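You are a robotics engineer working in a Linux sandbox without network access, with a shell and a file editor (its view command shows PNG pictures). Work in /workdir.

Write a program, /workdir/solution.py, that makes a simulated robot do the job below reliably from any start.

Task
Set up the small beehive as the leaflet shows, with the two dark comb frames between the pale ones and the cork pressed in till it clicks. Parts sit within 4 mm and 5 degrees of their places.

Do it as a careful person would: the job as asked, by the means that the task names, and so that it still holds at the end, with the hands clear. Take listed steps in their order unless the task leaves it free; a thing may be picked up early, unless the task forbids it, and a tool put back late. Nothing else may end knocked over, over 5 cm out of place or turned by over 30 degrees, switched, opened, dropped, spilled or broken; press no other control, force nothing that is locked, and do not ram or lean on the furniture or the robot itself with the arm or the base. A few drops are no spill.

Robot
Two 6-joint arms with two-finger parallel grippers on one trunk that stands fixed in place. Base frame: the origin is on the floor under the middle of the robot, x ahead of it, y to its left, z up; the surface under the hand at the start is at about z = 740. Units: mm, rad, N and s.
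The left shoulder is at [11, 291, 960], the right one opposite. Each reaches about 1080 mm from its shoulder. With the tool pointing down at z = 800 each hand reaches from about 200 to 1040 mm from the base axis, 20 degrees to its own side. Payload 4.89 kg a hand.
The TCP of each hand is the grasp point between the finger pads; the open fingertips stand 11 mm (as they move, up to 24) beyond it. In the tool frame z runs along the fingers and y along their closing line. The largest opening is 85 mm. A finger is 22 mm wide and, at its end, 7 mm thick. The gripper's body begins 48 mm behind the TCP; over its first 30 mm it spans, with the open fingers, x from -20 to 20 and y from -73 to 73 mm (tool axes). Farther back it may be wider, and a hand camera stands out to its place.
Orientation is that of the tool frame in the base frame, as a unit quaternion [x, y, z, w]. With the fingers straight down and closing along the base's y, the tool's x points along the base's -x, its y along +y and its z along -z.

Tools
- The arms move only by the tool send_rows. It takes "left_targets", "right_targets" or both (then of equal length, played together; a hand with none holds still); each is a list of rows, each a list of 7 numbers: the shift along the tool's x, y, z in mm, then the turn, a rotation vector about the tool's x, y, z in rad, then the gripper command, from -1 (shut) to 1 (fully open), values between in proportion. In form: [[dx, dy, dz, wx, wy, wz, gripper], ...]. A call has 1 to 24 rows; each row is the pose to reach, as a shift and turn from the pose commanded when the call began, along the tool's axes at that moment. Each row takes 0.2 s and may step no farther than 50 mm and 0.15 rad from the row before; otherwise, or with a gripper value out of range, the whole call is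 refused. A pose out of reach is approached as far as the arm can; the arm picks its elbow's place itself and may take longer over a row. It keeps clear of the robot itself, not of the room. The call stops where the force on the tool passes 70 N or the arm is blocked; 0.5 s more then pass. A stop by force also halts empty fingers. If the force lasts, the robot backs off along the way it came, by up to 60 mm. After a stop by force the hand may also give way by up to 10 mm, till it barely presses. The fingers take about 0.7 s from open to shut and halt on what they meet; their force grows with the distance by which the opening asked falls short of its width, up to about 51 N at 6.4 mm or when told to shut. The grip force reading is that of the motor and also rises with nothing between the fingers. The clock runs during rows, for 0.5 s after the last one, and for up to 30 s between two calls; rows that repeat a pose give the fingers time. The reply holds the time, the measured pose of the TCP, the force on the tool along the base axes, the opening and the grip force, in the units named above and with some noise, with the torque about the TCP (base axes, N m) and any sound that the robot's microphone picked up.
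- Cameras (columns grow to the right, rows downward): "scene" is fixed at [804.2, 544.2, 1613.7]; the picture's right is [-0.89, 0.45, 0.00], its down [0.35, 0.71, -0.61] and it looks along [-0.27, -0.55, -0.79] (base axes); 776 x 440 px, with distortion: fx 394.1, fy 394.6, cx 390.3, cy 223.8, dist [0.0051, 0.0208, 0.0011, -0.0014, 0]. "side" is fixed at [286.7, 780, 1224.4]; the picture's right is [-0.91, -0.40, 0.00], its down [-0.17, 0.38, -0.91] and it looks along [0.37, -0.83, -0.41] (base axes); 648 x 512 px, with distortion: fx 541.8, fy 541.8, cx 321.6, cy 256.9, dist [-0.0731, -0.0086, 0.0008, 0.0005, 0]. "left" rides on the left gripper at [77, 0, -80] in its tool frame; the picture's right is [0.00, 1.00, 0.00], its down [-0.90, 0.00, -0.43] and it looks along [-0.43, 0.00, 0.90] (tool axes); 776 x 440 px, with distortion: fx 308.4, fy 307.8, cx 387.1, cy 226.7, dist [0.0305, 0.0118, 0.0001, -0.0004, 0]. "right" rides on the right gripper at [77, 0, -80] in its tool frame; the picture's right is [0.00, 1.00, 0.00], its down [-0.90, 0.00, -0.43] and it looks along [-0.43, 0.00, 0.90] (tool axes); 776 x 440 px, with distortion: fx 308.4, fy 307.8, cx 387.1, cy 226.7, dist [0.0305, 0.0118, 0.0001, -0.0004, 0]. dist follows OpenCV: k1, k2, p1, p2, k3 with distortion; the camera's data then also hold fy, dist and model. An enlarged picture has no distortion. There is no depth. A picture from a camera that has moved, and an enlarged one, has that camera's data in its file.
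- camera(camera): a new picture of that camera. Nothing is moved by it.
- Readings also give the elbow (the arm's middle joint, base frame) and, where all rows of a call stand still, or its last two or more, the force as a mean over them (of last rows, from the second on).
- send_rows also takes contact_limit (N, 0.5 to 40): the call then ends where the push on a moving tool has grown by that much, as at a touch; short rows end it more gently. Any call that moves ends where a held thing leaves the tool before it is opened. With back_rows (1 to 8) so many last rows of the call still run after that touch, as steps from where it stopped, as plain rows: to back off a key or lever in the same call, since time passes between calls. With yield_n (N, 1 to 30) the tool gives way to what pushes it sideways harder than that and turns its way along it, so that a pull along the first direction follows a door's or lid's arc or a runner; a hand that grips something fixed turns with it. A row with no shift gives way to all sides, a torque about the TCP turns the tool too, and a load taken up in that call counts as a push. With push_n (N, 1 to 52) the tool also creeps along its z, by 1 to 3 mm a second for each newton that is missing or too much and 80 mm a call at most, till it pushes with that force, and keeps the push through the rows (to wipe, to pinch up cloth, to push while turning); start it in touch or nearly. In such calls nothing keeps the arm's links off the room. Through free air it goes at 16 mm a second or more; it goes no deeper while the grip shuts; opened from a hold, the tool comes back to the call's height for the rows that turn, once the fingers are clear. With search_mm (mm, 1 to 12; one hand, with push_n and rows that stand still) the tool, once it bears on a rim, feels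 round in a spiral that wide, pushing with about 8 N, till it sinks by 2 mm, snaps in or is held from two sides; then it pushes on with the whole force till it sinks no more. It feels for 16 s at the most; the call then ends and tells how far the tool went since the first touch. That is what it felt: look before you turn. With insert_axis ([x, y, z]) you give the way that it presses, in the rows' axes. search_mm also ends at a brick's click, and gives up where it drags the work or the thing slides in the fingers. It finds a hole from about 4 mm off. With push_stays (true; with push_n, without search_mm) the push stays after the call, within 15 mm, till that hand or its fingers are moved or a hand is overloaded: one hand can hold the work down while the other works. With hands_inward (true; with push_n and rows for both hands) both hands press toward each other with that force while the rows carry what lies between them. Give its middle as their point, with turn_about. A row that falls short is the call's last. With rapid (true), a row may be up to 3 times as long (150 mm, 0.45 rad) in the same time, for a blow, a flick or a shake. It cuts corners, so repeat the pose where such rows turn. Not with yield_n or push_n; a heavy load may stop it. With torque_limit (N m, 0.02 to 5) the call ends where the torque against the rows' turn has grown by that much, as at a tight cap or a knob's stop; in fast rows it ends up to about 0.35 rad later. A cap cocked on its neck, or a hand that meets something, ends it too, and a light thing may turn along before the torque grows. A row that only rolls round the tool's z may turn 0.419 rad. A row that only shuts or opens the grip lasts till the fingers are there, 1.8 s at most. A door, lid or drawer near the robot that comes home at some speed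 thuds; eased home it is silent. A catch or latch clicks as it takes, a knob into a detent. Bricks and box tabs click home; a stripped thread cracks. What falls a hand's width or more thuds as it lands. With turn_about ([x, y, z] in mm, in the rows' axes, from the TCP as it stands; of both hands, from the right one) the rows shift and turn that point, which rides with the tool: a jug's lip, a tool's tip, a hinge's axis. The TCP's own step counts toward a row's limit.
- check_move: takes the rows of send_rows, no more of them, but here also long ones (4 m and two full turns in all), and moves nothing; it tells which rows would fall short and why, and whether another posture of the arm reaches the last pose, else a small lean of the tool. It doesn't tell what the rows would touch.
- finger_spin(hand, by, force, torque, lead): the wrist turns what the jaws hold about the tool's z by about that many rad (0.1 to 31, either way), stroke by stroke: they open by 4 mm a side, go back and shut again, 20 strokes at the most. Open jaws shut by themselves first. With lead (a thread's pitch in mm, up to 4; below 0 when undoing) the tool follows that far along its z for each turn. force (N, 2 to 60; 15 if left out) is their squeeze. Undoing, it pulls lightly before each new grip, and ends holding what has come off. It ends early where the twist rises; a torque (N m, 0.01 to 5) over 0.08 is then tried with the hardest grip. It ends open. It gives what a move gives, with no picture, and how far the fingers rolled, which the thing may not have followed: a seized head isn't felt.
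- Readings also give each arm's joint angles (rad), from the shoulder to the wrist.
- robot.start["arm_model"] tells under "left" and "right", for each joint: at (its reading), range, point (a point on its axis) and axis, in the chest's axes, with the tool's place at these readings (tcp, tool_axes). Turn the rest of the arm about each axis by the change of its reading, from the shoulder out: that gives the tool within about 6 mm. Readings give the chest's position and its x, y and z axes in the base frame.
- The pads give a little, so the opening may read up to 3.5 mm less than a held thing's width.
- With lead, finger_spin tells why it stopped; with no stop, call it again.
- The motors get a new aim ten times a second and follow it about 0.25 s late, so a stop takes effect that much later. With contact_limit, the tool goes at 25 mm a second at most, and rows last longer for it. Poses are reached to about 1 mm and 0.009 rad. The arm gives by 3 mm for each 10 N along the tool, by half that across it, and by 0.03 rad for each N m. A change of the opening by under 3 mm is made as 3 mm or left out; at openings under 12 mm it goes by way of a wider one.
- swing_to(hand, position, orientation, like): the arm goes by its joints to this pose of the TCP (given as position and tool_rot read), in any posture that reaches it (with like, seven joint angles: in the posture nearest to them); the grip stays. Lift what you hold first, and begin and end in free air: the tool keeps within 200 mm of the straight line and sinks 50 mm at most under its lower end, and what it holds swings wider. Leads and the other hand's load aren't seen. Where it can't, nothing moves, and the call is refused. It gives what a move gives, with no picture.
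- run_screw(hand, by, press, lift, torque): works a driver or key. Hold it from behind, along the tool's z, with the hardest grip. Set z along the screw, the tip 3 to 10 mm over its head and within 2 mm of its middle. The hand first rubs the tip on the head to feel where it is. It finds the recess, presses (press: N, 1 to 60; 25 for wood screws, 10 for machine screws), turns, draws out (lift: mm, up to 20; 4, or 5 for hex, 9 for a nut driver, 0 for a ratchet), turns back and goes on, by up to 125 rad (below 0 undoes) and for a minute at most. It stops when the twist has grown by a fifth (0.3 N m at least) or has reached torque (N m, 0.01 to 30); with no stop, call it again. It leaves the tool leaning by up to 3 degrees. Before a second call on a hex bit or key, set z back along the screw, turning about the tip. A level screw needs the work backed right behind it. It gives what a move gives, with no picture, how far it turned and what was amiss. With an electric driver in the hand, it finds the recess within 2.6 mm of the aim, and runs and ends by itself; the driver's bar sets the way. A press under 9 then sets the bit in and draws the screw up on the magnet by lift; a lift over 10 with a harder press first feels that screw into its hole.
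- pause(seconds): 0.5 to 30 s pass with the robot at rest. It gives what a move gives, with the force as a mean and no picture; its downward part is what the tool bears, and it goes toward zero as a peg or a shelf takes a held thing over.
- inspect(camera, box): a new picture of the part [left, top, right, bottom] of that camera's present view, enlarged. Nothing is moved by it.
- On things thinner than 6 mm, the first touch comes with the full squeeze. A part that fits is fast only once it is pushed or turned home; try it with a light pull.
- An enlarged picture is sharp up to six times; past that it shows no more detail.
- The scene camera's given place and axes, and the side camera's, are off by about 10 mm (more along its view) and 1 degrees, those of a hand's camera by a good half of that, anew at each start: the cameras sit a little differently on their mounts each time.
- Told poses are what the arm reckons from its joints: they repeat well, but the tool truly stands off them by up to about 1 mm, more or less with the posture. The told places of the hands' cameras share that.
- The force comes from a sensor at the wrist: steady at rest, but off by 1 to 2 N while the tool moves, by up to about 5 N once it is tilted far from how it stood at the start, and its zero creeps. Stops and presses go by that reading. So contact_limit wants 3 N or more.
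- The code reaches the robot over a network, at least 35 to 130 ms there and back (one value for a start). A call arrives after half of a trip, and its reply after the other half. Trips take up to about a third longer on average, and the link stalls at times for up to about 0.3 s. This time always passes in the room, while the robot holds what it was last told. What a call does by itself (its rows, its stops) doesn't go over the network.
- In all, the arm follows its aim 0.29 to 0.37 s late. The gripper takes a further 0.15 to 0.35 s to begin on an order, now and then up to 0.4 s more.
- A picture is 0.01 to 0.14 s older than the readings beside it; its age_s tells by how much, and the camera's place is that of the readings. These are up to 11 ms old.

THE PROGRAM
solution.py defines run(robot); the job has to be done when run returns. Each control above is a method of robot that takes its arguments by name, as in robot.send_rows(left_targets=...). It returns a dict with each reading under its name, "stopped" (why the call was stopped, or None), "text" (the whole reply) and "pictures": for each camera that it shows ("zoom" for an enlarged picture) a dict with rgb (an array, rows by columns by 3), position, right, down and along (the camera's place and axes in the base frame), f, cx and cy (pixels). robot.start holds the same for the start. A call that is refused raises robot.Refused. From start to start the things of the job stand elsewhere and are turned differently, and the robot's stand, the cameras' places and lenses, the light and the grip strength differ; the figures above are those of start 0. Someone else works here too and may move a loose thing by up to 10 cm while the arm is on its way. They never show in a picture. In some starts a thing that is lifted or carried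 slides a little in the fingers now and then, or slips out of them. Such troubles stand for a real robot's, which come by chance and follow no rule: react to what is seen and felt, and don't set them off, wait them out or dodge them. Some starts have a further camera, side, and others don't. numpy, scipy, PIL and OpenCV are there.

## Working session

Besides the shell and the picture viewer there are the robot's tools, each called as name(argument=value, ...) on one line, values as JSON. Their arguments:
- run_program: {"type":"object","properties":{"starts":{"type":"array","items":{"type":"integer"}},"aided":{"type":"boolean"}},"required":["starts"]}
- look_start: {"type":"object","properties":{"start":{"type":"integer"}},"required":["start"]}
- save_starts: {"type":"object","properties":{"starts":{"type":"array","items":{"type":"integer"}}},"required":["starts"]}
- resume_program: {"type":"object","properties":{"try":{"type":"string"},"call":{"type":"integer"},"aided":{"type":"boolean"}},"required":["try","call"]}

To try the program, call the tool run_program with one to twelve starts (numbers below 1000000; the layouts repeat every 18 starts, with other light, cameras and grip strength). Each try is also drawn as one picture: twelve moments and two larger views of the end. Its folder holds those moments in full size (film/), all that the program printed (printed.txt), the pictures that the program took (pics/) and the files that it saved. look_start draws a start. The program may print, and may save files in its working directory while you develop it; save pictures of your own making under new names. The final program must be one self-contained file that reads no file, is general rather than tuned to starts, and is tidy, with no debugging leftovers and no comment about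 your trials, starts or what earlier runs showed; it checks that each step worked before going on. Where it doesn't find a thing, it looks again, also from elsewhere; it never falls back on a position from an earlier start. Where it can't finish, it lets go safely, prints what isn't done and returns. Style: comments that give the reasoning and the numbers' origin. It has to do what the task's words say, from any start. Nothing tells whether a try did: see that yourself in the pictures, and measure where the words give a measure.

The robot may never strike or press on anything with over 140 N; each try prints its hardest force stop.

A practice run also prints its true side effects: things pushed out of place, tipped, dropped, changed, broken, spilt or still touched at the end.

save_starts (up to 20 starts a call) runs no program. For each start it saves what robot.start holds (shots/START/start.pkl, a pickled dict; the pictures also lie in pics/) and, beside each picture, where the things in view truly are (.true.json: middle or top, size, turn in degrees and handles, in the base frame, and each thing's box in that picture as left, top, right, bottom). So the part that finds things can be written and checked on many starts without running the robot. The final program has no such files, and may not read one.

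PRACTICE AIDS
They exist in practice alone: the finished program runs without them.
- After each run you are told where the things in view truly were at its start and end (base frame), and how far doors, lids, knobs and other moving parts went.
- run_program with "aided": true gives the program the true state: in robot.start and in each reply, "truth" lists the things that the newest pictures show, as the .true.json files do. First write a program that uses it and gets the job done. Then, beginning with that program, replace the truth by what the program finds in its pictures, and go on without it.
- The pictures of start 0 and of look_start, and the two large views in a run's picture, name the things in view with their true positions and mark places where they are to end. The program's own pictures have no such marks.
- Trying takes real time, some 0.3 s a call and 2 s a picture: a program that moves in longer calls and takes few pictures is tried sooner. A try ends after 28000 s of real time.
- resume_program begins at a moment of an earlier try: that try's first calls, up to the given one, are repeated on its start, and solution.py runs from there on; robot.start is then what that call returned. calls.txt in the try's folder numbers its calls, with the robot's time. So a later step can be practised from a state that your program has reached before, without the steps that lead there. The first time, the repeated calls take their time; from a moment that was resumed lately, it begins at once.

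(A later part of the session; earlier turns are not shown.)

View /workdir/pics/a.png

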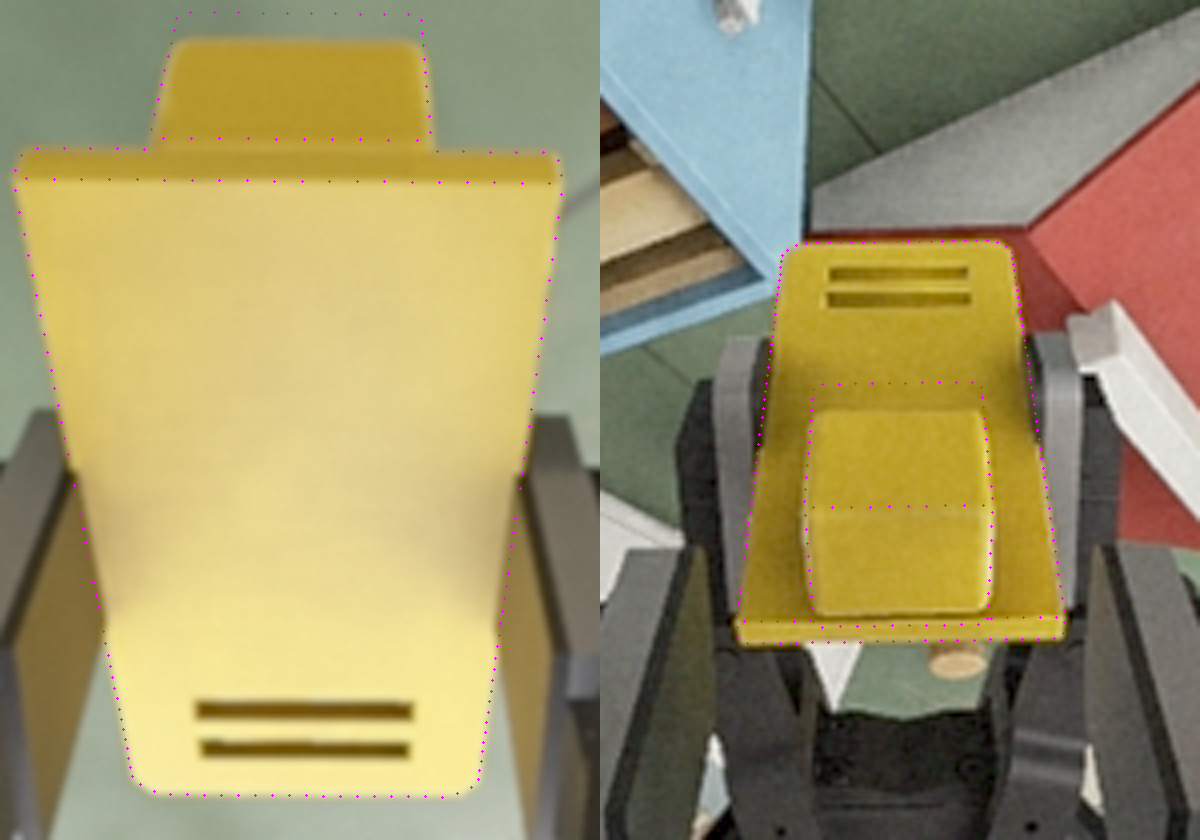

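```bash
cd /workdir && wc -l src/*.py dev/*.py && cat src/00_head.py src/10_geometry.py src/20_models.py
```

```text
    20 src/00_head.py
   127 src/10_geometry.py
   138 src/20_models.py
   299 src/30_vision.py
   180 src/40_motion.py
   262 src/50_scene.py
    86 src/55_parts.py
   300 src/60_task.py
     7 dev/_res.py
    39 dev/ba.py
    47 dev/base0.py
    36 dev/col.py
     6 dev/ed.py
   108 dev/hooks.py
    58 dev/lib.py
    94 dev/lib0.py
    35 dev/meas1.py
    29 dev/meas2.py
    45 dev/meas3.py
    14 dev/mont.py
     4 dev/survey.py
    17 dev/t1.py
    17 dev/t2.py
    13 dev/t3.py
    15 dev/t4.py
    10 dev/t5.py
    32 dev/t6.py
    13 dev/t7.py
    19 dev/t8.py
    23 dev/t_search.py
    11 dev/touch.py
     9 dev/vm.py
  2113 total
"""Set up the small beehive as its leaflet shows.

The order is the leaflet's: the pale frames into the outer notches, the dark ones between them,
the feeder into its bay, the gate down its guides, the crown board, the cork, the roof.

The parts fit with about 1 mm of play, while the hand cameras are told only to about 6 mm. So
each hand first calibrates its camera on the hive box. From then on every place comes from
fitting a model of the part to the edges in a fresh picture: before each grasp, in the fingers,
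before each placing, and once more after letting go.
"""

from functools import lru_cache
from itertools import chain, combinations, islice, product

import cv2
import numpy as np
from numpy.linalg import inv, norm
from scipy.spatial import ConvexHull
from scipy.spatial.transform import Rotation

# ---------------------------------------------------------------------------
# Geometry. A pose is a 4 x 4 matrix; lengths are in mm, angles in rad.
# ---------------------------------------------------------------------------

DEG = np.pi / 180
UP = np.array([0.0, 0.0, 1.0])


def shift(x=0.0, y=0.0, z=0.0):
    pose = np.eye(4)
    pose[:3, 3] = x, y, z
    return pose


def turn(x=0.0, y=0.0, z=0.0):
    """The pose that turns by this rotation vector."""
    pose = np.eye(4)
    pose[:3, :3] = cv2.Rodrigues(np.array([x, y, z], float))[0]
    return pose


def rotvec(pose):
    return Rotation.from_matrix(pose[:3, :3]).as_rotvec()


def place(pose, points):
    return np.asarray(points, float) @ pose[:3, :3].T + pose[:3, 3]


def heading(pose):
    return np.arctan2(pose[1, 0], pose[0, 0])


def gap(a, b):
    """How far two poses lie apart: (mm, rad)."""
    between = inv(a) @ b
    return norm(between[:3, 3]), norm(rotvec(between))


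class Solid:
    """A convex piece of one colour. Its edges are used for fitting only if it is `traced`."""

    def __init__(self, corners, colour=None, traced=True):
        self.corners = np.array(corners, float)
        self.colour, self.traced = colour, traced and colour is not None
        hull = ConvexHull(self.corners)
        self.planes = np.unique(hull.equations.round(5), axis=0)
        self.edges = []
        for i, others in enumerate(hull.neighbors):
            for j in others[others > i]:
                normals = hull.equations[[i, j], :3]
                if normals[0] @ normals[1] < 0.9999:
                    ends = np.intersect1d(hull.simplices[i], hull.simplices[j])
                    self.edges.append((*self.corners[ends], *normals))

    def distance(self, points):
        """Signed distance: exact before a face, a little short before an edge."""
        return (points @ self.planes[:, :3].T + self.planes[:, 3]).max(-1)

    def hides(self, points, eye):
        """Which of the points lie behind this piece for the eye."""
        outside = points @ self.planes[:, :3].T + self.planes[:, 3] + 0.05
        rate = (eye - points) @ self.planes[:, :3].T
        crossing = -outside / np.where(abs(rate) < 1e-9, 1e-9, rate)
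        enter = np.where(rate < 0, crossing, 0).max(1).clip(0)
        leave = np.where(rate >= 0, crossing, 1).min(1).clip(None, 1)
        return enter < leave


def block(xs, ys, zs, colour=None, traced=True):
    """A cuboid; a single number stands for that half size about zero."""
    spans = [(-s, s) if np.isscalar(s) else s for s in (xs, ys, zs)]
    return Solid(list(product(*spans)), colour, traced)


def drum(radius, zs, colour=None, traced=True):
    angles = np.arange(32) * np.pi / 16
    return Solid([(radius * np.cos(a), radius * np.sin(a), z) for a in angles for z in zs],
                 colour, traced)


class Model:
    """A rigid thing made of convex pieces, with points spread along its edges.

    A short edge gets up to `least` points, so that a bar's ends count beside its long sides.
    `decals` are thin pieces that stand for holes and openings when the thing is drawn.
    """

    def __init__(self, solids, spacing, decals=(), least=1):
        self.solids, self.decals = solids, list(decals)
        self.corners = np.vstack([s.corners for s in solids])
        self.low, self.high = self.corners.min(0), self.corners.max(0)
        self.middle = (self.low + self.high) / 2
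        self.radius = norm(self.corners - self.middle, axis=1).max()
        rows, colours = [], []
        for solid in solids + self.decals:
            for a, b, n1, n2 in solid.edges if solid.traced else ():
                count = max(int(norm(b - a) / spacing), min(least, int(norm(b - a) / 1.2) + 1))
                for t in (np.arange(count) + 0.5) / count:
                    rows.append((a + t * (b - a), (b - a) / norm(b - a), n1, n2))
                    colours.append(solid.colour)
        rows = np.array(rows).reshape(-1, 4, 3)
        # Where another piece carries on flush with a face, there is no edge to be seen.
        points, n1, n2 = rows[:, 0], rows[:, 2], rows[:, 3]
        real = ((self.distance(points + 0.3 * n1 - 0.1 * n2) > 0)
                & (self.distance(points + 0.3 * n2 - 0.1 * n1) > 0))
        self.points, self.tangents, self.n1, self.n2 = rows[real].transpose(1, 0, 2)
        self.colours = np.array(colours)[real]

    def distance(self, points):
        return np.min([s.distance(points) for s in self.solids], axis=0)

    def hides(self, points, eye):
        return np.any([s.hides(points, eye) for s in self.solids], axis=0)

    def visible(self, eye):
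        """(edge points in sight, which of them lie on the outline of their piece)."""
        sight = (eye - self.points) / norm(eye - self.points, axis=1, keepdims=True)
        facing1, facing2 = (self.n1 * sight).sum(1), (self.n2 * sight).sum(1)
        outline = (facing1 > 0) != (facing2 > 0)
        # Beside a face seen at a grazing angle, a crease can't be told from the outline.
        crease = (np.minimum(facing1, facing2) > 0.2) & ((self.n1 * self.n2).sum(1) < 0.9)
        index = np.flatnonzero(outline | crease)
        index = index[~self.hides(self.points[index], eye)]
        return index, outline[index]


# ---------------------------------------------------------------------------
# The things. Sizes were measured by triangulation in hand camera pictures. Each thing's
# origin is under its middle, z up. Pieces are listed from the bottom up, as they are drawn.
# ---------------------------------------------------------------------------

TABLE_Z = 740.0

# Hive box: x runs toward the feeder bay, the entrance is on the -y side.
RIM_Z, LEDGE_Z, NOTCH_Z, FLOOR_Z = 124.0, 116.0, 100.0, 12.0
NOTCH_X = (-79.0, -43.0, -7.0, 29.0)
BAY_X, GUIDES_X, WALL_Y, GUIDES_TOP_Z = 74.0, -43.0, -79.0, 70.0


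def box_model():
    pieces = [block((-83, -3), (-105, WALL_Y), (0, FLOOR_Z), 'white')]
    for xs in ((-71, -59), (-27, -15)):
        pieces.append(block(xs, (-87.5, -84), (FLOOR_Z, GUIDES_TOP_Z), 'white'))
    for xs in ((-71, -63.5), (-22.5, -15)):
        pieces.append(block(xs, (-84, WALL_Y), (FLOOR_Z, GUIDES_TOP_Z), 'white', False))
    for side in (-1, 1):
        pieces.append(block(111, sorted((73 * side, 79 * side)), (0, RIM_Z), 'blue'))
        pieces.append(block(sorted((105 * side, 111 * side)), 73, (0, RIM_Z), 'blue'))
        pieces.append(block(sorted((97 * side, 105 * side)), 73, (0, LEDGE_Z)))
        pieces.append(block(97, sorted((65 * side, 73 * side)), (0, NOTCH_Z)))
    opening = block(105, 73, (RIM_Z - 0.1, RIM_Z), 'other', False)
    return Model(pieces, 6, [opening])


def frame_model(colour):
    """A 22 x 144 x 12 top bar along y, with the comb's 80 mm hanging under it."""
    pieces = [block(8, 62, (0, 80), 'other', False), block(11, 72, (80, 92), colour)]
    return Model(pieces, 3, least=16)


def feeder_model():
    """An open 44 x 127 x 100 trough with a 12 mm bar across it. Its 3 mm walls are rounded
    above and below, draw in by 1.4 mm toward the foot, and meet in corners of 4 mm radius."""
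    arc = [(np.cos(a), np.sin(a)) for a in np.linspace(0, np.pi / 2, 5)]
    section = [(-4.5, 0)] + [(2.5 * c - 3.9, 2.5 - 2.5 * s) for c, s in arc]
    section += [(side * (1.1 + c / 2) - 1.6, 99.5 + s / 2) for c, s in arc for side in (-1, 1)]
    pieces = [block(19, 60, (0, 3), 'green', False), block(19, 6, (60, 99), 'green')]
    for side in (-1, 1):
        walls = [[(side * (22 + out), y, z) for out, z in section for y in (-59.5, 59.5)],
                 [(x, side * (63.5 + out), z) for out, z in section for x in (-18, 18)]]
        walls += [[(side * (18 + out + 4 * c), end * (59.5 + out + 4 * s), z) for c, s in arc
                   for out, z in ((-1.4, 1), (0, 99))] for end in (-1, 1)]
        for corners in walls:
            wall = Solid(corners, 'green')
            # Only its long, rounded edges are real; the others are where it joins the next.
            wall.edges = [(a, b, n1, n2) for a, b, n1, n2 in wall.edges
                          if norm(b - a) > 30 and n1 @ n2 > 0.85]
            pieces.append(wall)
    return Model(pieces, 3)


def gate_model():
    """A 40 x 4 x 88 plate, its back at y = 0, with a knob at the top and two air slits."""
    plate = Solid([(side * x, y, z) for side in (-1, 1) for y in (-4, 0)
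                   for x, z in ((17.5, 0), (20, 2.5), (20, 88))], 'yellow')
    slits = [block(12, (-4, 0), (z - 2, z + 2), 'other', False) for z in (10, 17)]
    return Model([block(10, (-22, -4), (68, 88), 'yellow'), plate], 2, slits)


def roof_model():
    slopes = [Solid([(x, side * y, z - depth) for x in (-125, 125) for depth in (0, 3)
                     for y, z in ((0, 71), (97, 25.5))], 'red') for side in (-1, 1)]
    skirt = Solid([(x, y, z) for x in (-119, 119)
                   for y, z in ((-87, 0), (87, 0), (-87, 26), (87, 26), (0, 67))], 'white')
    return Model([skirt, *slopes, block(80, 9, (67, 92), 'white')], 5, least=14)


def leaflet_model():
    """The card leans back from its lower edge, which is its x axis. Only its foot is searched
    for, as its top is seen against the white wall or not at all."""
    foot, rest = (Solid([(x, 190 * t + dy, 265 * t) for x in (-210, 210) for dy in (0, 2)
                         for t in span], colour, colour == 'white')
                  for span, colour in (((0, 0.15), 'white'), ((0.15, 1), 'any')))
    card = Model([rest, foot], 8)
    card.middle = foot.corners.mean(0)
    return card


BOX = box_model()
PALE_FRAME, DARK_FRAME = frame_model('wood'), frame_model('brown')
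FEEDER, GATE, ROOF = feeder_model(), gate_model(), roof_model()
BOARD = Model([block(104, 72, (0, 8), 'wood'), drum(22, (8, 24), 'white')], 4,
              [drum(13.4, (23.9, 24), 'other', False)])
CORK = Model([drum(13, (0, 14), 'wood'), drum(17, (14, 25), 'wood')], 2)
STAND = Model([block(25, 40, (0, 35), 'wood')], 4, [block(2.5, 21, (34.9, 35), 'other', False)])
# The rack's x runs across the frames; they hang 12 mm above the table.
RACK = Model([block(118, 84, (0, 6)), block(96, (-80, -64), (0, 102)),
              block(96, (64, 80), (0, 102))], 10)
RACK_HANG_Z, RACK_PITCH = 12.0, 50.0
LEAFLET = leaflet_model()


def fingertips(opening):
    """How far the fingertips stand beyond the TCP: 11 mm when open and 24 when shut, as
    the fingers swing on 57.5 mm links that stand 37 mm out when open."""
    return 11 + np.sqrt(57.5 ** 2 - (37 - (85 - opening) / 2) ** 2) - 44


@lru_cache(maxsize=None)
def hand_model(opening):
    """The gripper in its tool frame, at an opening in whole mm, without the camera."""
    half, tip = opening / 2, fingertips(opening)
    pieces = [block(30, 43, (-100, -62)), drum(42, (-200, -100))]
    for side in (-1, 1):
        finger = [(half, tip), (half + 7, tip), (half + 12, tip - 14), (half + 13, tip - 38),
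                  (half, tip - 38)]
        knuckle = [(half + 2, tip - 24), (half + 9, tip - 24), (half + 30, tip - 47),
                   (half + 31, tip - 55), (half + 5, tip - 50)]
        links = [(half + 6, tip - 48), (half + 31, tip - 55), (62 + opening / 12, -88), (8, -80)]
        for outline, width in ((finger, 11), (knuckle, 14), (links, 20)):
            pieces.append(Solid([(x, side * y, z) for x in (-width, width) for y, z in outline]))
    return Model(pieces, 10)


CAMERA_BODY = block((40, 108), 28, (-122, -68))


@lru_cache(maxsize=None)
def whole_hand(opening):
    """The gripper with its camera, for reckoning clearances."""
    return Model(hand_model(opening).solids + [CAMERA_BODY], 10)


@lru_cache(maxsize=None)
def hand_points(opening):
    return surface_points(whole_hand(opening).solids)


def surface_points(solids, spacing=12):
    points = np.vstack([np.linspace(a, b, int(norm(b - a) / spacing) + 2)
                        for solid in solids for a, b, _, _ in solid.edges])
    return points[np.unique((points / 4).round(), axis=0, return_index=True)[1]]
```

```bash
cd /workdir && cat src/30_vision.py src/40_motion.py
```

```text
# ---------------------------------------------------------------------------
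# Vision: colours give the rough place of a thing, its edges the exact one.
# ---------------------------------------------------------------------------

# Ranges of log(R/G), log(B/G) and log(brightness), each less that of the green table top,
# which takes out a camera's colour cast and gain. The second yellow is the gate in a glare.
COLOURS = {
    'blue': [((-0.45, 0.07), (0.22, 0.70), (-1.0, 2.0))],
    'red': [((0.80, 3.00), (-0.20, 0.70), (-1.0, 2.0))],
    'green': [((-2.00, -0.24), (-1.20, -0.05), (-1.3, 2.0))],
    'yellow': [((0.08, 0.54), (-3.00, -0.50), (-0.6, 2.0)),
               ((0.08, 0.32), (-0.50, -0.16), (0.5, 2.0))],
    'wood': [((0.18, 0.52), (-0.45, 0.10), (-0.25, 2.0))],
    'brown': [((0.50, 0.88), (-0.42, 0.06), (-0.7, 0.65))],
    'white': [((0.03, 0.28), (0.11, 0.34), (0.25, 2.0))],
    'table': [((-0.09, 0.09), (-0.09, 0.09), (-0.6, 0.6))],
}


def log_colours(rgb):
    logs = np.log(cv2.GaussianBlur(rgb.astype(np.float32), (0, 0), 0.9) + 4)
    return np.dstack([logs[..., 0] - logs[..., 1], logs[..., 2] - logs[..., 1], logs.max(2)])


def table_colour(rgb):
    """The table's colour in a wide view: the median of all that is dull green."""
    logs = log_colours(rgb)
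    green = cv2.inRange(logs, (-0.5, -0.55, np.log(40)), (-0.03, -0.05, 6)) > 0
    return np.median(logs[green], axis=0) if green.any() else np.array([-0.15, -0.24, 4.6])


class View:
    """An undistorted picture. `mount` corrects the told place of its camera; `near` lists
    the grippers that block its sight, as (model, pose)."""

    def __init__(self, picture, mount, table, near=()):
        self.told = shift(*picture['position'])
        axes = np.array([picture['right'], picture['down'], picture['along']]).T
        self.told[:3, :3] = Rotation.from_matrix(axes).as_matrix()
        self.pose = self.told @ mount
        self.f, self.centre = picture['f'], np.array([picture['cx'], picture['cy']])
        self.near = list(near)
        rgb = picture['rgb']
        self.size = np.array(rgb.shape[1::-1])
        smooth = cv2.GaussianBlur(rgb.astype(np.float32) / 255, (0, 0), 0.8)
        self.lab = cv2.cvtColor(smooth, cv2.COLOR_RGB2Lab)
        self.logs = log_colours(rgb) - table.astype(np.float32)
        self.masks = {}

    @property
    def eye(self):
        return self.pose[:3, 3]

    def mask(self, colour):
        if colour not in self.masks:
            inside = [cv2.inRange(self.logs, *zip(*ranges)) for ranges in COLOURS[colour]]
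            self.masks[colour] = np.any(inside, axis=0).astype(np.float32)
        return self.masks[colour]

    def project(self, points, pose=None):
        pose = self.pose if pose is None else pose
        local = (points - pose[:3, 3]) @ pose[:3, :3]
        return local[..., :2] / np.maximum(local[..., 2:], 5) * self.f + self.centre

    def onto_level(self, pixels, z):
        """The points at height z that these pixels show."""
        rays = np.c_[(pixels - self.centre) / self.f, np.ones(len(pixels))] @ self.pose[:3, :3].T
        return self.eye + rays * ((z - self.eye[2]) / np.minimum(rays[:, 2], -0.05))[:, None]

    def open_sight(self):
        """1 where no gripper is in the way."""
        free = np.ones(self.size[::-1], np.uint8)
        for model, pose in self.near:
            for solid in model.solids:
                corners = place(pose, solid.corners)
                if ((corners - self.eye) @ self.pose[:3, 2]).min() > 5:
                    paint(free, self.project(corners), 0)
        return cv2.erode(free, np.ones((7, 7), np.uint8)).astype(np.float32)


def paint(image, pixels, value):
    outline = cv2.convexHull((pixels.clip(-2e4, 2e4) * 16).astype(np.int32))
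    cv2.fillConvexPoly(image, outline, value, shift=4)


def sample(image, pixels):
    pixels = pixels.astype(np.float32)
    return cv2.remap(image, pixels[..., 0], pixels[..., 1], cv2.INTER_LINEAR,
                     borderMode=cv2.BORDER_REPLICATE)


class Edges:
    """The picture's edges that lie within `reach` pixels of a model's, as drawn at `pose`.

    A rough search takes only outlines that have the right colour inside and another outside.
    """

    def __init__(self, view, model, pose, reach, others=(), rough=False):
        self.view = view
        index, outline = model.visible(place(inv(pose), view.eye))
        points = place(pose, model.points[index])
        pixels = view.project(points)
        self.whole = int(outline.sum())
        keep = ((pixels > 5) & (pixels < view.size - 6)).all(1) & (outline | (not rough))
        for other, at in [*view.near, *others]:
            back = inv(at)
            keep[keep] = ~other.hides(place(back, points[keep]), place(back, view.eye))
        index, outline, points, pixels = index[keep], outline[keep], points[keep], pixels[keep]
        self.expected = int(outline.sum())
        if not len(index):
            self.points, self.outline, self.colours = points, outline, model.colours[index]
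            self.pixels = self.normals = pixels
            return

        along = view.project(points + model.tangents[index] @ pose[:3, :3].T * 0.1) - pixels
        along /= norm(along, axis=1, keepdims=True) + 1e-12
        across = along[:, ::-1] * [-1, 1]
        outward = (model.n1 + model.n2)[index] @ pose[:3, :3].T
        outward = view.project(points + outward * 0.1) - pixels
        across *= np.where((across * outward).sum(1) < 0, -1, 1)[:, None]

        steps = np.arange(-reach - 1, reach + 1.01, 0.5)
        lines = pixels[:, None] + steps[:, None] * across[:, None]
        profile = np.mean([sample(view.lab, lines + k * along[:, None]) for k in (-2, 0, 2)], 0)
        contrast = norm(profile[:, 2:] - profile[:, :-2], axis=2)
        steps, lines = steps[2:-2], lines[:, 2:-2]
        before, peak, after = contrast[:, :-2], contrast[:, 1:-1], contrast[:, 2:]
        inside, outside = np.zeros_like(peak), np.zeros_like(peak)
        for colour in set(model.colours[index]):
            own = model.colours[index] == colour
            mask, step = view.mask(colour), across[own][:, None]
            inside[own] = np.maximum(sample(mask, lines[own] - 1.5 * step),
                                     sample(mask, lines[own] - 3.5 * step))
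            outside[own] = sample(mask, lines[own] + 3.5 * step)
        # 1.5 Lab units per pixel is well above the cameras' grain after the smoothing.
        merit = np.sqrt(peak) * ((peak > before) & (peak >= after) & (peak > 1.5) & (inside > 0.4))
        merit *= np.exp(-(steps / reach) ** 2) * (1 - outside if rough else 1)
        rows, best = np.arange(len(index)), merit.argmax(1)
        a, b, c = before[rows, best], peak[rows, best], after[rows, best]
        offset = steps[best] + 0.25 * (a - c) / np.minimum(a - 2 * b + c, -1e-6)
        found = merit[rows, best] > 0.3
        self.points, self.outline = model.points[index][found], outline[found]
        self.colours, self.normals = model.colours[index][found], across[found]
        self.pixels = pixels[found] + offset[found, None] * self.normals

    def misfit(self, pose, camera=None):
        drawn = self.view.project(place(pose, self.points), camera)
        return ((drawn - self.pixels) * self.normals).sum(1)


def solve(misfit, start, sigma, scale):
    """Robust Gauss-Newton for pixel misfits, with a prior of `sigma` about zero.

    Neighbouring edge points err alike, so all of them count as 40 at most, of 0.3 px each.
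    """
    x = np.array(start, float)
    for _ in range(4):
        r = misfit(x)
        if not len(r):
            break
        slope = np.array([misfit(x + step) - r for step in np.diag(sigma) * 1e-4]).T * 1e4
        weight = min(1, 40 / len(r)) / 0.3 ** 2 / (1 + (r / scale) ** 2)
        normal = slope.T @ (slope * weight[:, None]) + np.eye(len(x))
        x -= sigma * np.linalg.solve(normal, slope.T @ (weight * r) + x / sigma)
    return x


def motion(x):
    return shift(*x[:3]) @ turn(*x[3:])


# How freely a fit may move a thing (mm and rad). One that stands on the table keeps its
# height but for the arm's own error of about 1 mm.
STANDING = np.array([50, 50, 0.5, 0.002, 0.002, 0.5])
NEARBY = np.array([1.5, 1.5, 1.5, 0.02, 0.02, 0.02])
FREE = np.array([30, 30, 30, 0.3, 0.3, 0.3])


class Fit:
    """A model fitted to pictures, starting from a guess that is good to `reach` pixels.

    `sigma` holds along the axes of `about`; by default the base's, at the thing's middle.
    `support` is the number of outline points found, `quality` their share of those in sight,
    and `cover` their share of the whole outline.
    """

    def __init__(self, views, model, guess, sigma, about=None, others=(), reach=10):
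        about = shift(*place(guess, model.middle)) if about is None else about
        local, x = inv(about) @ guess, np.zeros(6)
        stages = [(r, True) for r in (24, 16, 10, 6) if r <= reach] + [(4, False), (2.5, False)]
        for radius, rough in stages:
            self.pose = about @ motion(x) @ local
            found = [Edges(view, model, self.pose, radius, others, rough) for view in views]
            x = solve(lambda x: np.concatenate([e.misfit(about @ motion(x) @ local) for e in found]),
                      x, sigma, radius / 4)
        self.pose = about @ motion(x) @ local
        self.edges = found
        self.support = sum(int((abs(e.misfit(self.pose))[e.outline] < 1.2).sum()) for e in found)
        self.quality = self.support / max(1, sum(e.expected for e in found))
        self.cover = self.support / max(1, sum(e.whole for e in found))


def colour_match(view, masks, model, pose, scale):
    """Slide the model, drawn in its colours at `pose`, over the reduced colour masks.

    Returns how much more of each colour lies inside its patch than in a band round it (1 at
    best), and the pose at that place.
    """
    pieces = [s for s in model.solids + model.decals if s.colour]
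    drawn = [view.project(place(pose, s.corners)) * scale for s in pieces]
    extent = np.vstack([pixels for piece, pixels in zip(pieces, drawn) if piece.colour != 'any'])
    low = np.floor(extent.min(0)).astype(int) - 4
    size = np.ceil(extent.max(0)).astype(int) + 5 - low
    if size.max() > 250:
        return -1, pose
    labels = np.zeros(size[::-1], np.uint8)
    names = ['other', 'any', *masks]
    for piece, pixels in zip(pieces, drawn):
        paint(labels, pixels - low, names.index(piece.colour))
    slack = int(size.max() * 0.3) + 2
    corner = low - slack
    total, weights = 0, 0
    for colour, mask in masks.items():
        patch = (labels == names.index(colour)).astype(np.float32)
        band = (cv2.dilate(patch, np.ones((7, 7), np.uint8)) - patch) * (labels != 1)
        if patch.any() and band.any():
            window = cv2.warpAffine(mask, np.float32([[1, 0, -corner[0]], [0, 1, -corner[1]]]),
                                    tuple(int(n) for n in size + 2 * slack))
            weight = patch.sum() ** 0.25
            template = patch / patch.sum() - band / band.sum()
            total = total + weight * cv2.matchTemplate(window, template, cv2.TM_CCORR)
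            weights += weight
    if not weights:
        return -1, pose
    _, score, _, at = cv2.minMaxLoc(total / weights)
    middle = place(pose, model.middle)
    moved = view.onto_level(view.project(middle)[None] + (np.array(at) - slack) / scale, middle[2])
    return score, shift(*(moved[0] - middle)) @ pose


def colour_search(view, model, attitudes, within, count=4):
    """Rough poses of the model in a picture, best first, as (score, pose).

    `attitudes` are its possible poses about the origin, `within` tells which places are allowed.
    """
    free = view.open_sight()
    colours = sorted({s.colour for s in model.solids + model.decals} & set(COLOURS))
    main = max(set(model.colours), key=list(model.colours).count)
    pixels = np.argwhere((view.mask(main) * free)[::2, ::2])[:, ::-1] * 2.0
    level = np.mean([place(a, model.middle)[2] for a in attitudes])
    points = view.onto_level(pixels, level)
    points = points[within(points)]
    if not len(points):
        return []
    # One seed for each cell, of the thing's own size, that shows enough of its main colour.
    _, cell, number = np.unique((points[:, :2] / (model.radius * 0.9)).round(), axis=0,
                                return_inverse=True, return_counts=True)
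    matches, reduced = [], {}
    for k in np.argsort(-number)[:150]:
        seed = points[cell.ravel() == k].mean(0)
        radius = model.radius * view.f / max(50, (seed - view.eye) @ view.pose[:3, 2])
        if 4 * number[k] < 0.05 * radius ** 2:
            continue
        scale = min(1, 2 ** (np.round(2 * np.log2(28 / radius)) / 2))
        if scale not in reduced:
            reduced[scale] = {c: cv2.resize(view.mask(c) * free, None, fx=scale, fy=scale,
                                            interpolation=cv2.INTER_AREA) for c in colours}
        for attitude in attitudes:
            offset = seed - place(attitude, model.middle)
            pose = shift(*offset[:2]) @ attitude
            matches.append((*colour_match(view, reduced[scale], model, pose, scale), scale))
    matches.sort(key=lambda m: -m[0])
    # The perspective changes with the place, so the best are drawn again where they landed.
    matches = [colour_match(view, reduced[scale], model, pose, scale)
               for _, pose, scale in matches[:12 * count]]
    best = []
    for score, pose in sorted(matches, key=lambda m: -m[0]):
        repeats = any(gap(pose, p)[0] < 15 and gap(pose, p)[1] < 12 * DEG for _, p in best)
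        if score > 0.2 and not repeats and within(place(pose, model.middle)[None])[0]:
            best.append((score, pose))
    return best[:count]


def spins(rest=np.eye(4), through=360, step=12):
    """A resting pose, turned about the vertical in steps, on the table."""
    return [shift(z=TABLE_Z) @ turn(z=a * DEG) @ rest for a in range(0, through, step)]


def table_top(view):
    """The part of the table that a picture shows, within the arms' reach, as a flat solid."""
    green = cv2.erode(view.mask('table'), np.ones((7, 7), np.uint8))
    points = view.onto_level(np.argwhere(green[::4, ::4])[:, ::-1] * 4.0, TABLE_Z)
    points = points[(points[:, 0] > 200) & (points[:, 0] < 1150) & (abs(points[:, 1]) < 800)]
    if len(points) < 100:
        return block((200, 1150), 800, 2000)
    outline = cv2.convexHull(points[:, :2].astype(np.float32))[:, 0]
    return Solid([(x, y, z) for x, y in outline for z in (0, 2000)])


# ---------------------------------------------------------------------------
# The arms.
# ---------------------------------------------------------------------------

DOWN = turn(y=np.pi)
MIRROR = np.diag([1.0, -1.0, 1.0, 1.0])
# From robot.start['arm_model'], for the left arm; the right one is its mirror image.
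SHOULDER = np.array([60.0, 420.0, 0.0])
UPPER_ARM, FOREARM, WRIST_ASIDE, WRIST_LINK, WRIST_TO_TCP = 425.0, 392.0, 134.0, 100.0, 242.0
ROLL_RANGE, ELBOW_RANGE, WRIST_RADIUS = 3.054, 2.862, 62.0
FULLY_OPEN = 85.0


class Setback(Exception):
    """A step went otherwise than planned; it is begun again from a fresh look."""


def upright(x, y, z, yaw):
    """The pose of a tool that points down; at yaw 0 its camera looks away from the robot."""
    return shift(x, y, z) @ turn(z=yaw) @ DOWN


def lean_and_yaw(pose):
    """A tool's orientation as a yaw about the vertical, followed by a lean (rotation vector)."""
    axis = np.cross(-UP, pose[:3, 2])
    lean = axis / (norm(axis) + 1e-12) * np.arctan2(norm(axis), -pose[2, 2])
    return lean, heading(turn(*-lean) @ pose @ DOWN)


def nearest_angle(angle, to):
    return to + (angle - to + np.pi) % (2 * np.pi) - np.pi


class Posture:
    """The elbow-up posture that reaches a pose.

    `spare` is the least angle left to a joint's end or a singularity (below 0: out of reach),
    `yaw` the tool's yaw as the wrist has to wind to it, `wrist` the centres of its housings.
    """

    def __init__(self, arm, pose):
        flip = MIRROR if arm.sign < 0 else np.eye(4)
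        tool = flip @ inv(arm.chest) @ pose @ flip
        x, z = tool[:3, 0], tool[:3, 2]
        centre = tool[:3, 3] - WRIST_TO_TCP * z - SHOULDER
        pan = np.arctan2(centre[1], centre[0]) + np.arcsin(min(1, WRIST_ASIDE / norm(centre[:2])))
        normal = np.array([-np.sin(pan), np.cos(pan), 0])
        link = np.cross(z, normal)
        off_singular = np.arcsin(min(1, norm(link)))
        link /= norm(link)
        joints = np.array([centre, centre - WRIST_LINK * link,
                           centre - WRIST_LINK * link + WRIST_ASIDE * normal])
        bend = (norm(joints[2]) ** 2 - UPPER_ARM ** 2 - FOREARM ** 2) / (2 * UPPER_ARM * FOREARM)
        elbow = np.arccos(bend) if abs(bend) < 1 else 1 - abs(bend)
        self.roll = np.arctan2(np.cross(link, x) @ z, -link @ x)
        self.spare = min(elbow - 0.1, ELBOW_RANGE - 0.3 - elbow, off_singular - 0.2,
                         ROLL_RANGE - abs(self.roll))
        self.yaw = nearest_angle(lean_and_yaw(pose)[1], arm.sign * (self.roll + pan))
        self.wrist = place(arm.chest @ flip, joints + SHOULDER)


class Line:
    """A straight move of the TCP. A wound one turns the way round that the wrist can follow."""

    def __init__(self, arm, start, end, wound=False):
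        (lean0, yaw0), (lean1, yaw1) = lean_and_yaw(start), lean_and_yaw(end)
        if wound:
            yaw0, yaw1 = Posture(arm, start).yaw, Posture(arm, end).yaw
        else:
            yaw1 = nearest_angle(yaw1, yaw0)
        self.start = np.r_[start[:3, 3], lean0, yaw0]
        self.change = np.r_[end[:3, 3], lean1, yaw1] - self.start
        # A row may go 50 mm and 0.15 rad.
        angle = norm(self.change[3:6]) + abs(self.change[6])
        self.rows = max(norm(self.change[:3]) / 46, angle / 0.135)

    def at(self, share):
        v = self.start + share * self.change
        return shift(*v[:3]) @ turn(*v[3:6]) @ turn(z=v[6]) @ DOWN


class Arm:
    """One arm with its gripper and camera, and its latest readings."""

    def __init__(self, robot, side):
        self.robot, self.side, self.sign = robot, side, 1 if side == 'left' else -1
        self.chest = shift(*robot.start['chest position'])
        self.chest[:3, :3] = np.array(robot.start['chest axes']).T
        self.read(robot.start)
        self.aim, self.opening = self.pose, FULLY_OPEN
        self.partner, self.mount, self.table = None, np.eye(4), None
        self.held, self.grasp, self.held_width, self.used = None, None, None, None

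    def read(self, reply):
        self.pose = shift(*reply[self.side + '_position'])
        self.pose[:3, :3] = Rotation.from_quat(reply[self.side + '_tool_rot']).as_matrix()
        self.width = reply[self.side + '_gripper_width']
        self.force = np.array(reply[self.side + '_ft_force'])
        self.torque = np.array(reply[self.side + '_ft_torque'])

    def send(self, poses, **options):
        """One call. Its rows count from the commanded pose, which isn't told. The joints
        move in steps of 0.1 degrees, so a measured pose lies up to 0.7 mm off the commanded
        one, and `aim` follows the measurements only by a third each time."""
        back, grip = inv(self.aim), 2 * self.opening / FULLY_OPEN - 1
        rows = [[float(v) for v in (*(back @ p)[:3, 3], *rotvec(back @ p), grip)] for p in poses]
        reply = self.robot.send_rows(**{self.side + '_targets': rows}, **options)
        self.read(reply)
        off = inv(poses[-1]) @ self.pose
        if reply['stopped'] or 'push_n' in options or norm(off[:3, 3]) > 3:
            self.aim = self.pose
        else:
            self.aim = poses[-1] @ motion(np.r_[off[:3, 3], rotvec(off)] / 3)
        if self.held:
            self.held.pose = self.pose @ self.grasp
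            if self.width < self.held_width - 5:
                lost, self.held = self.held, None
                raise Setback(f'the {lost.name} slipped out of the fingers')
        return reply

    def move(self, end, wound=False):
        """A straight move through free air, eased in and out so that a held part isn't jerked."""
        line = Line(self, self.aim, end, wound)
        calls = int(line.rows // 20) + 1
        for call in range(calls):
            steps = np.r_[0.4, np.ones(max(0, int(np.ceil(line.rows / calls - 1.1)))), 0.5, 0.2, 0]
            reply = self.send([line.at((call + s) / calls) for s in steps.cumsum() / steps.sum()])
            if reply['stopped']:
                raise Setback(f'the {self.side} arm was stopped: {reply["stopped"]}')
        if gap(self.pose, end)[0] > 8:
            raise Setback(f'the {self.side} arm fell short')

    def feel(self, end, careful=np.inf, limit=5):
        """Move on until something is touched; tells whether that happened.

        A stop takes effect 0.3 s late, so the first and last `careful` mm go in rows of 1.5 mm,
        which keeps the overshoot to about 7 N.
        """
        line = Line(self, self.aim, end)
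        length, marks = max(norm(line.change[:3]), 0.1), [0]
        while marks[-1] < length:
            free = marks[-1] >= careful and length - marks[-1] > careful + 4
            marks.append(min(length, marks[-1] + (5 if free else 1.5)))
        for first in range(1, len(marks), 24):
            poses = [line.at(mark / length) for mark in marks[first:first + 24]]
            if self.send(poses, contact_limit=limit)['stopped']:
                return True
        return False

    def grip(self, opening):
        """Set the fingers and wait for them; they take up to 0.75 s to begin."""
        self.opening = float(np.clip(opening, 0, FULLY_OPEN))
        self.send([self.aim] * 4)

    def take(self, thing, width):
        self.grip(0)
        # The pads give by up to 3.5 mm.
        if not -4.5 < self.width - width < 1.5:
            raise Setback(f'the grip on the {thing.name} is {self.width:.0f} mm wide')
        self.held, self.grasp, self.held_width = thing, inv(self.pose) @ thing.pose, self.width

    def release(self):
        """Open by 2 mm a side; there is no room for more between the frames."""
        self.held = None
        self.grip(self.width + 4)

    def back_off(self, distance):
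        self.move(self.pose @ shift(z=-distance))

    def look(self):
        """A fresh picture; `inspect` gives it without distortion."""
        rows, columns = self.robot.start['pictures'][self.side]['rgb'].shape[:2]
        reply = self.robot.inspect(camera=self.side, box=[0, 0, columns, rows])
        picture = reply['pictures']['zoom']
        if self.table is None:
            self.table = table_colour(picture['rgb'])
        hands = [(hand_model(round(arm.width)), arm.pose) for arm in (self, self.partner)]
        return View(picture, self.mount, self.table, hands)
```

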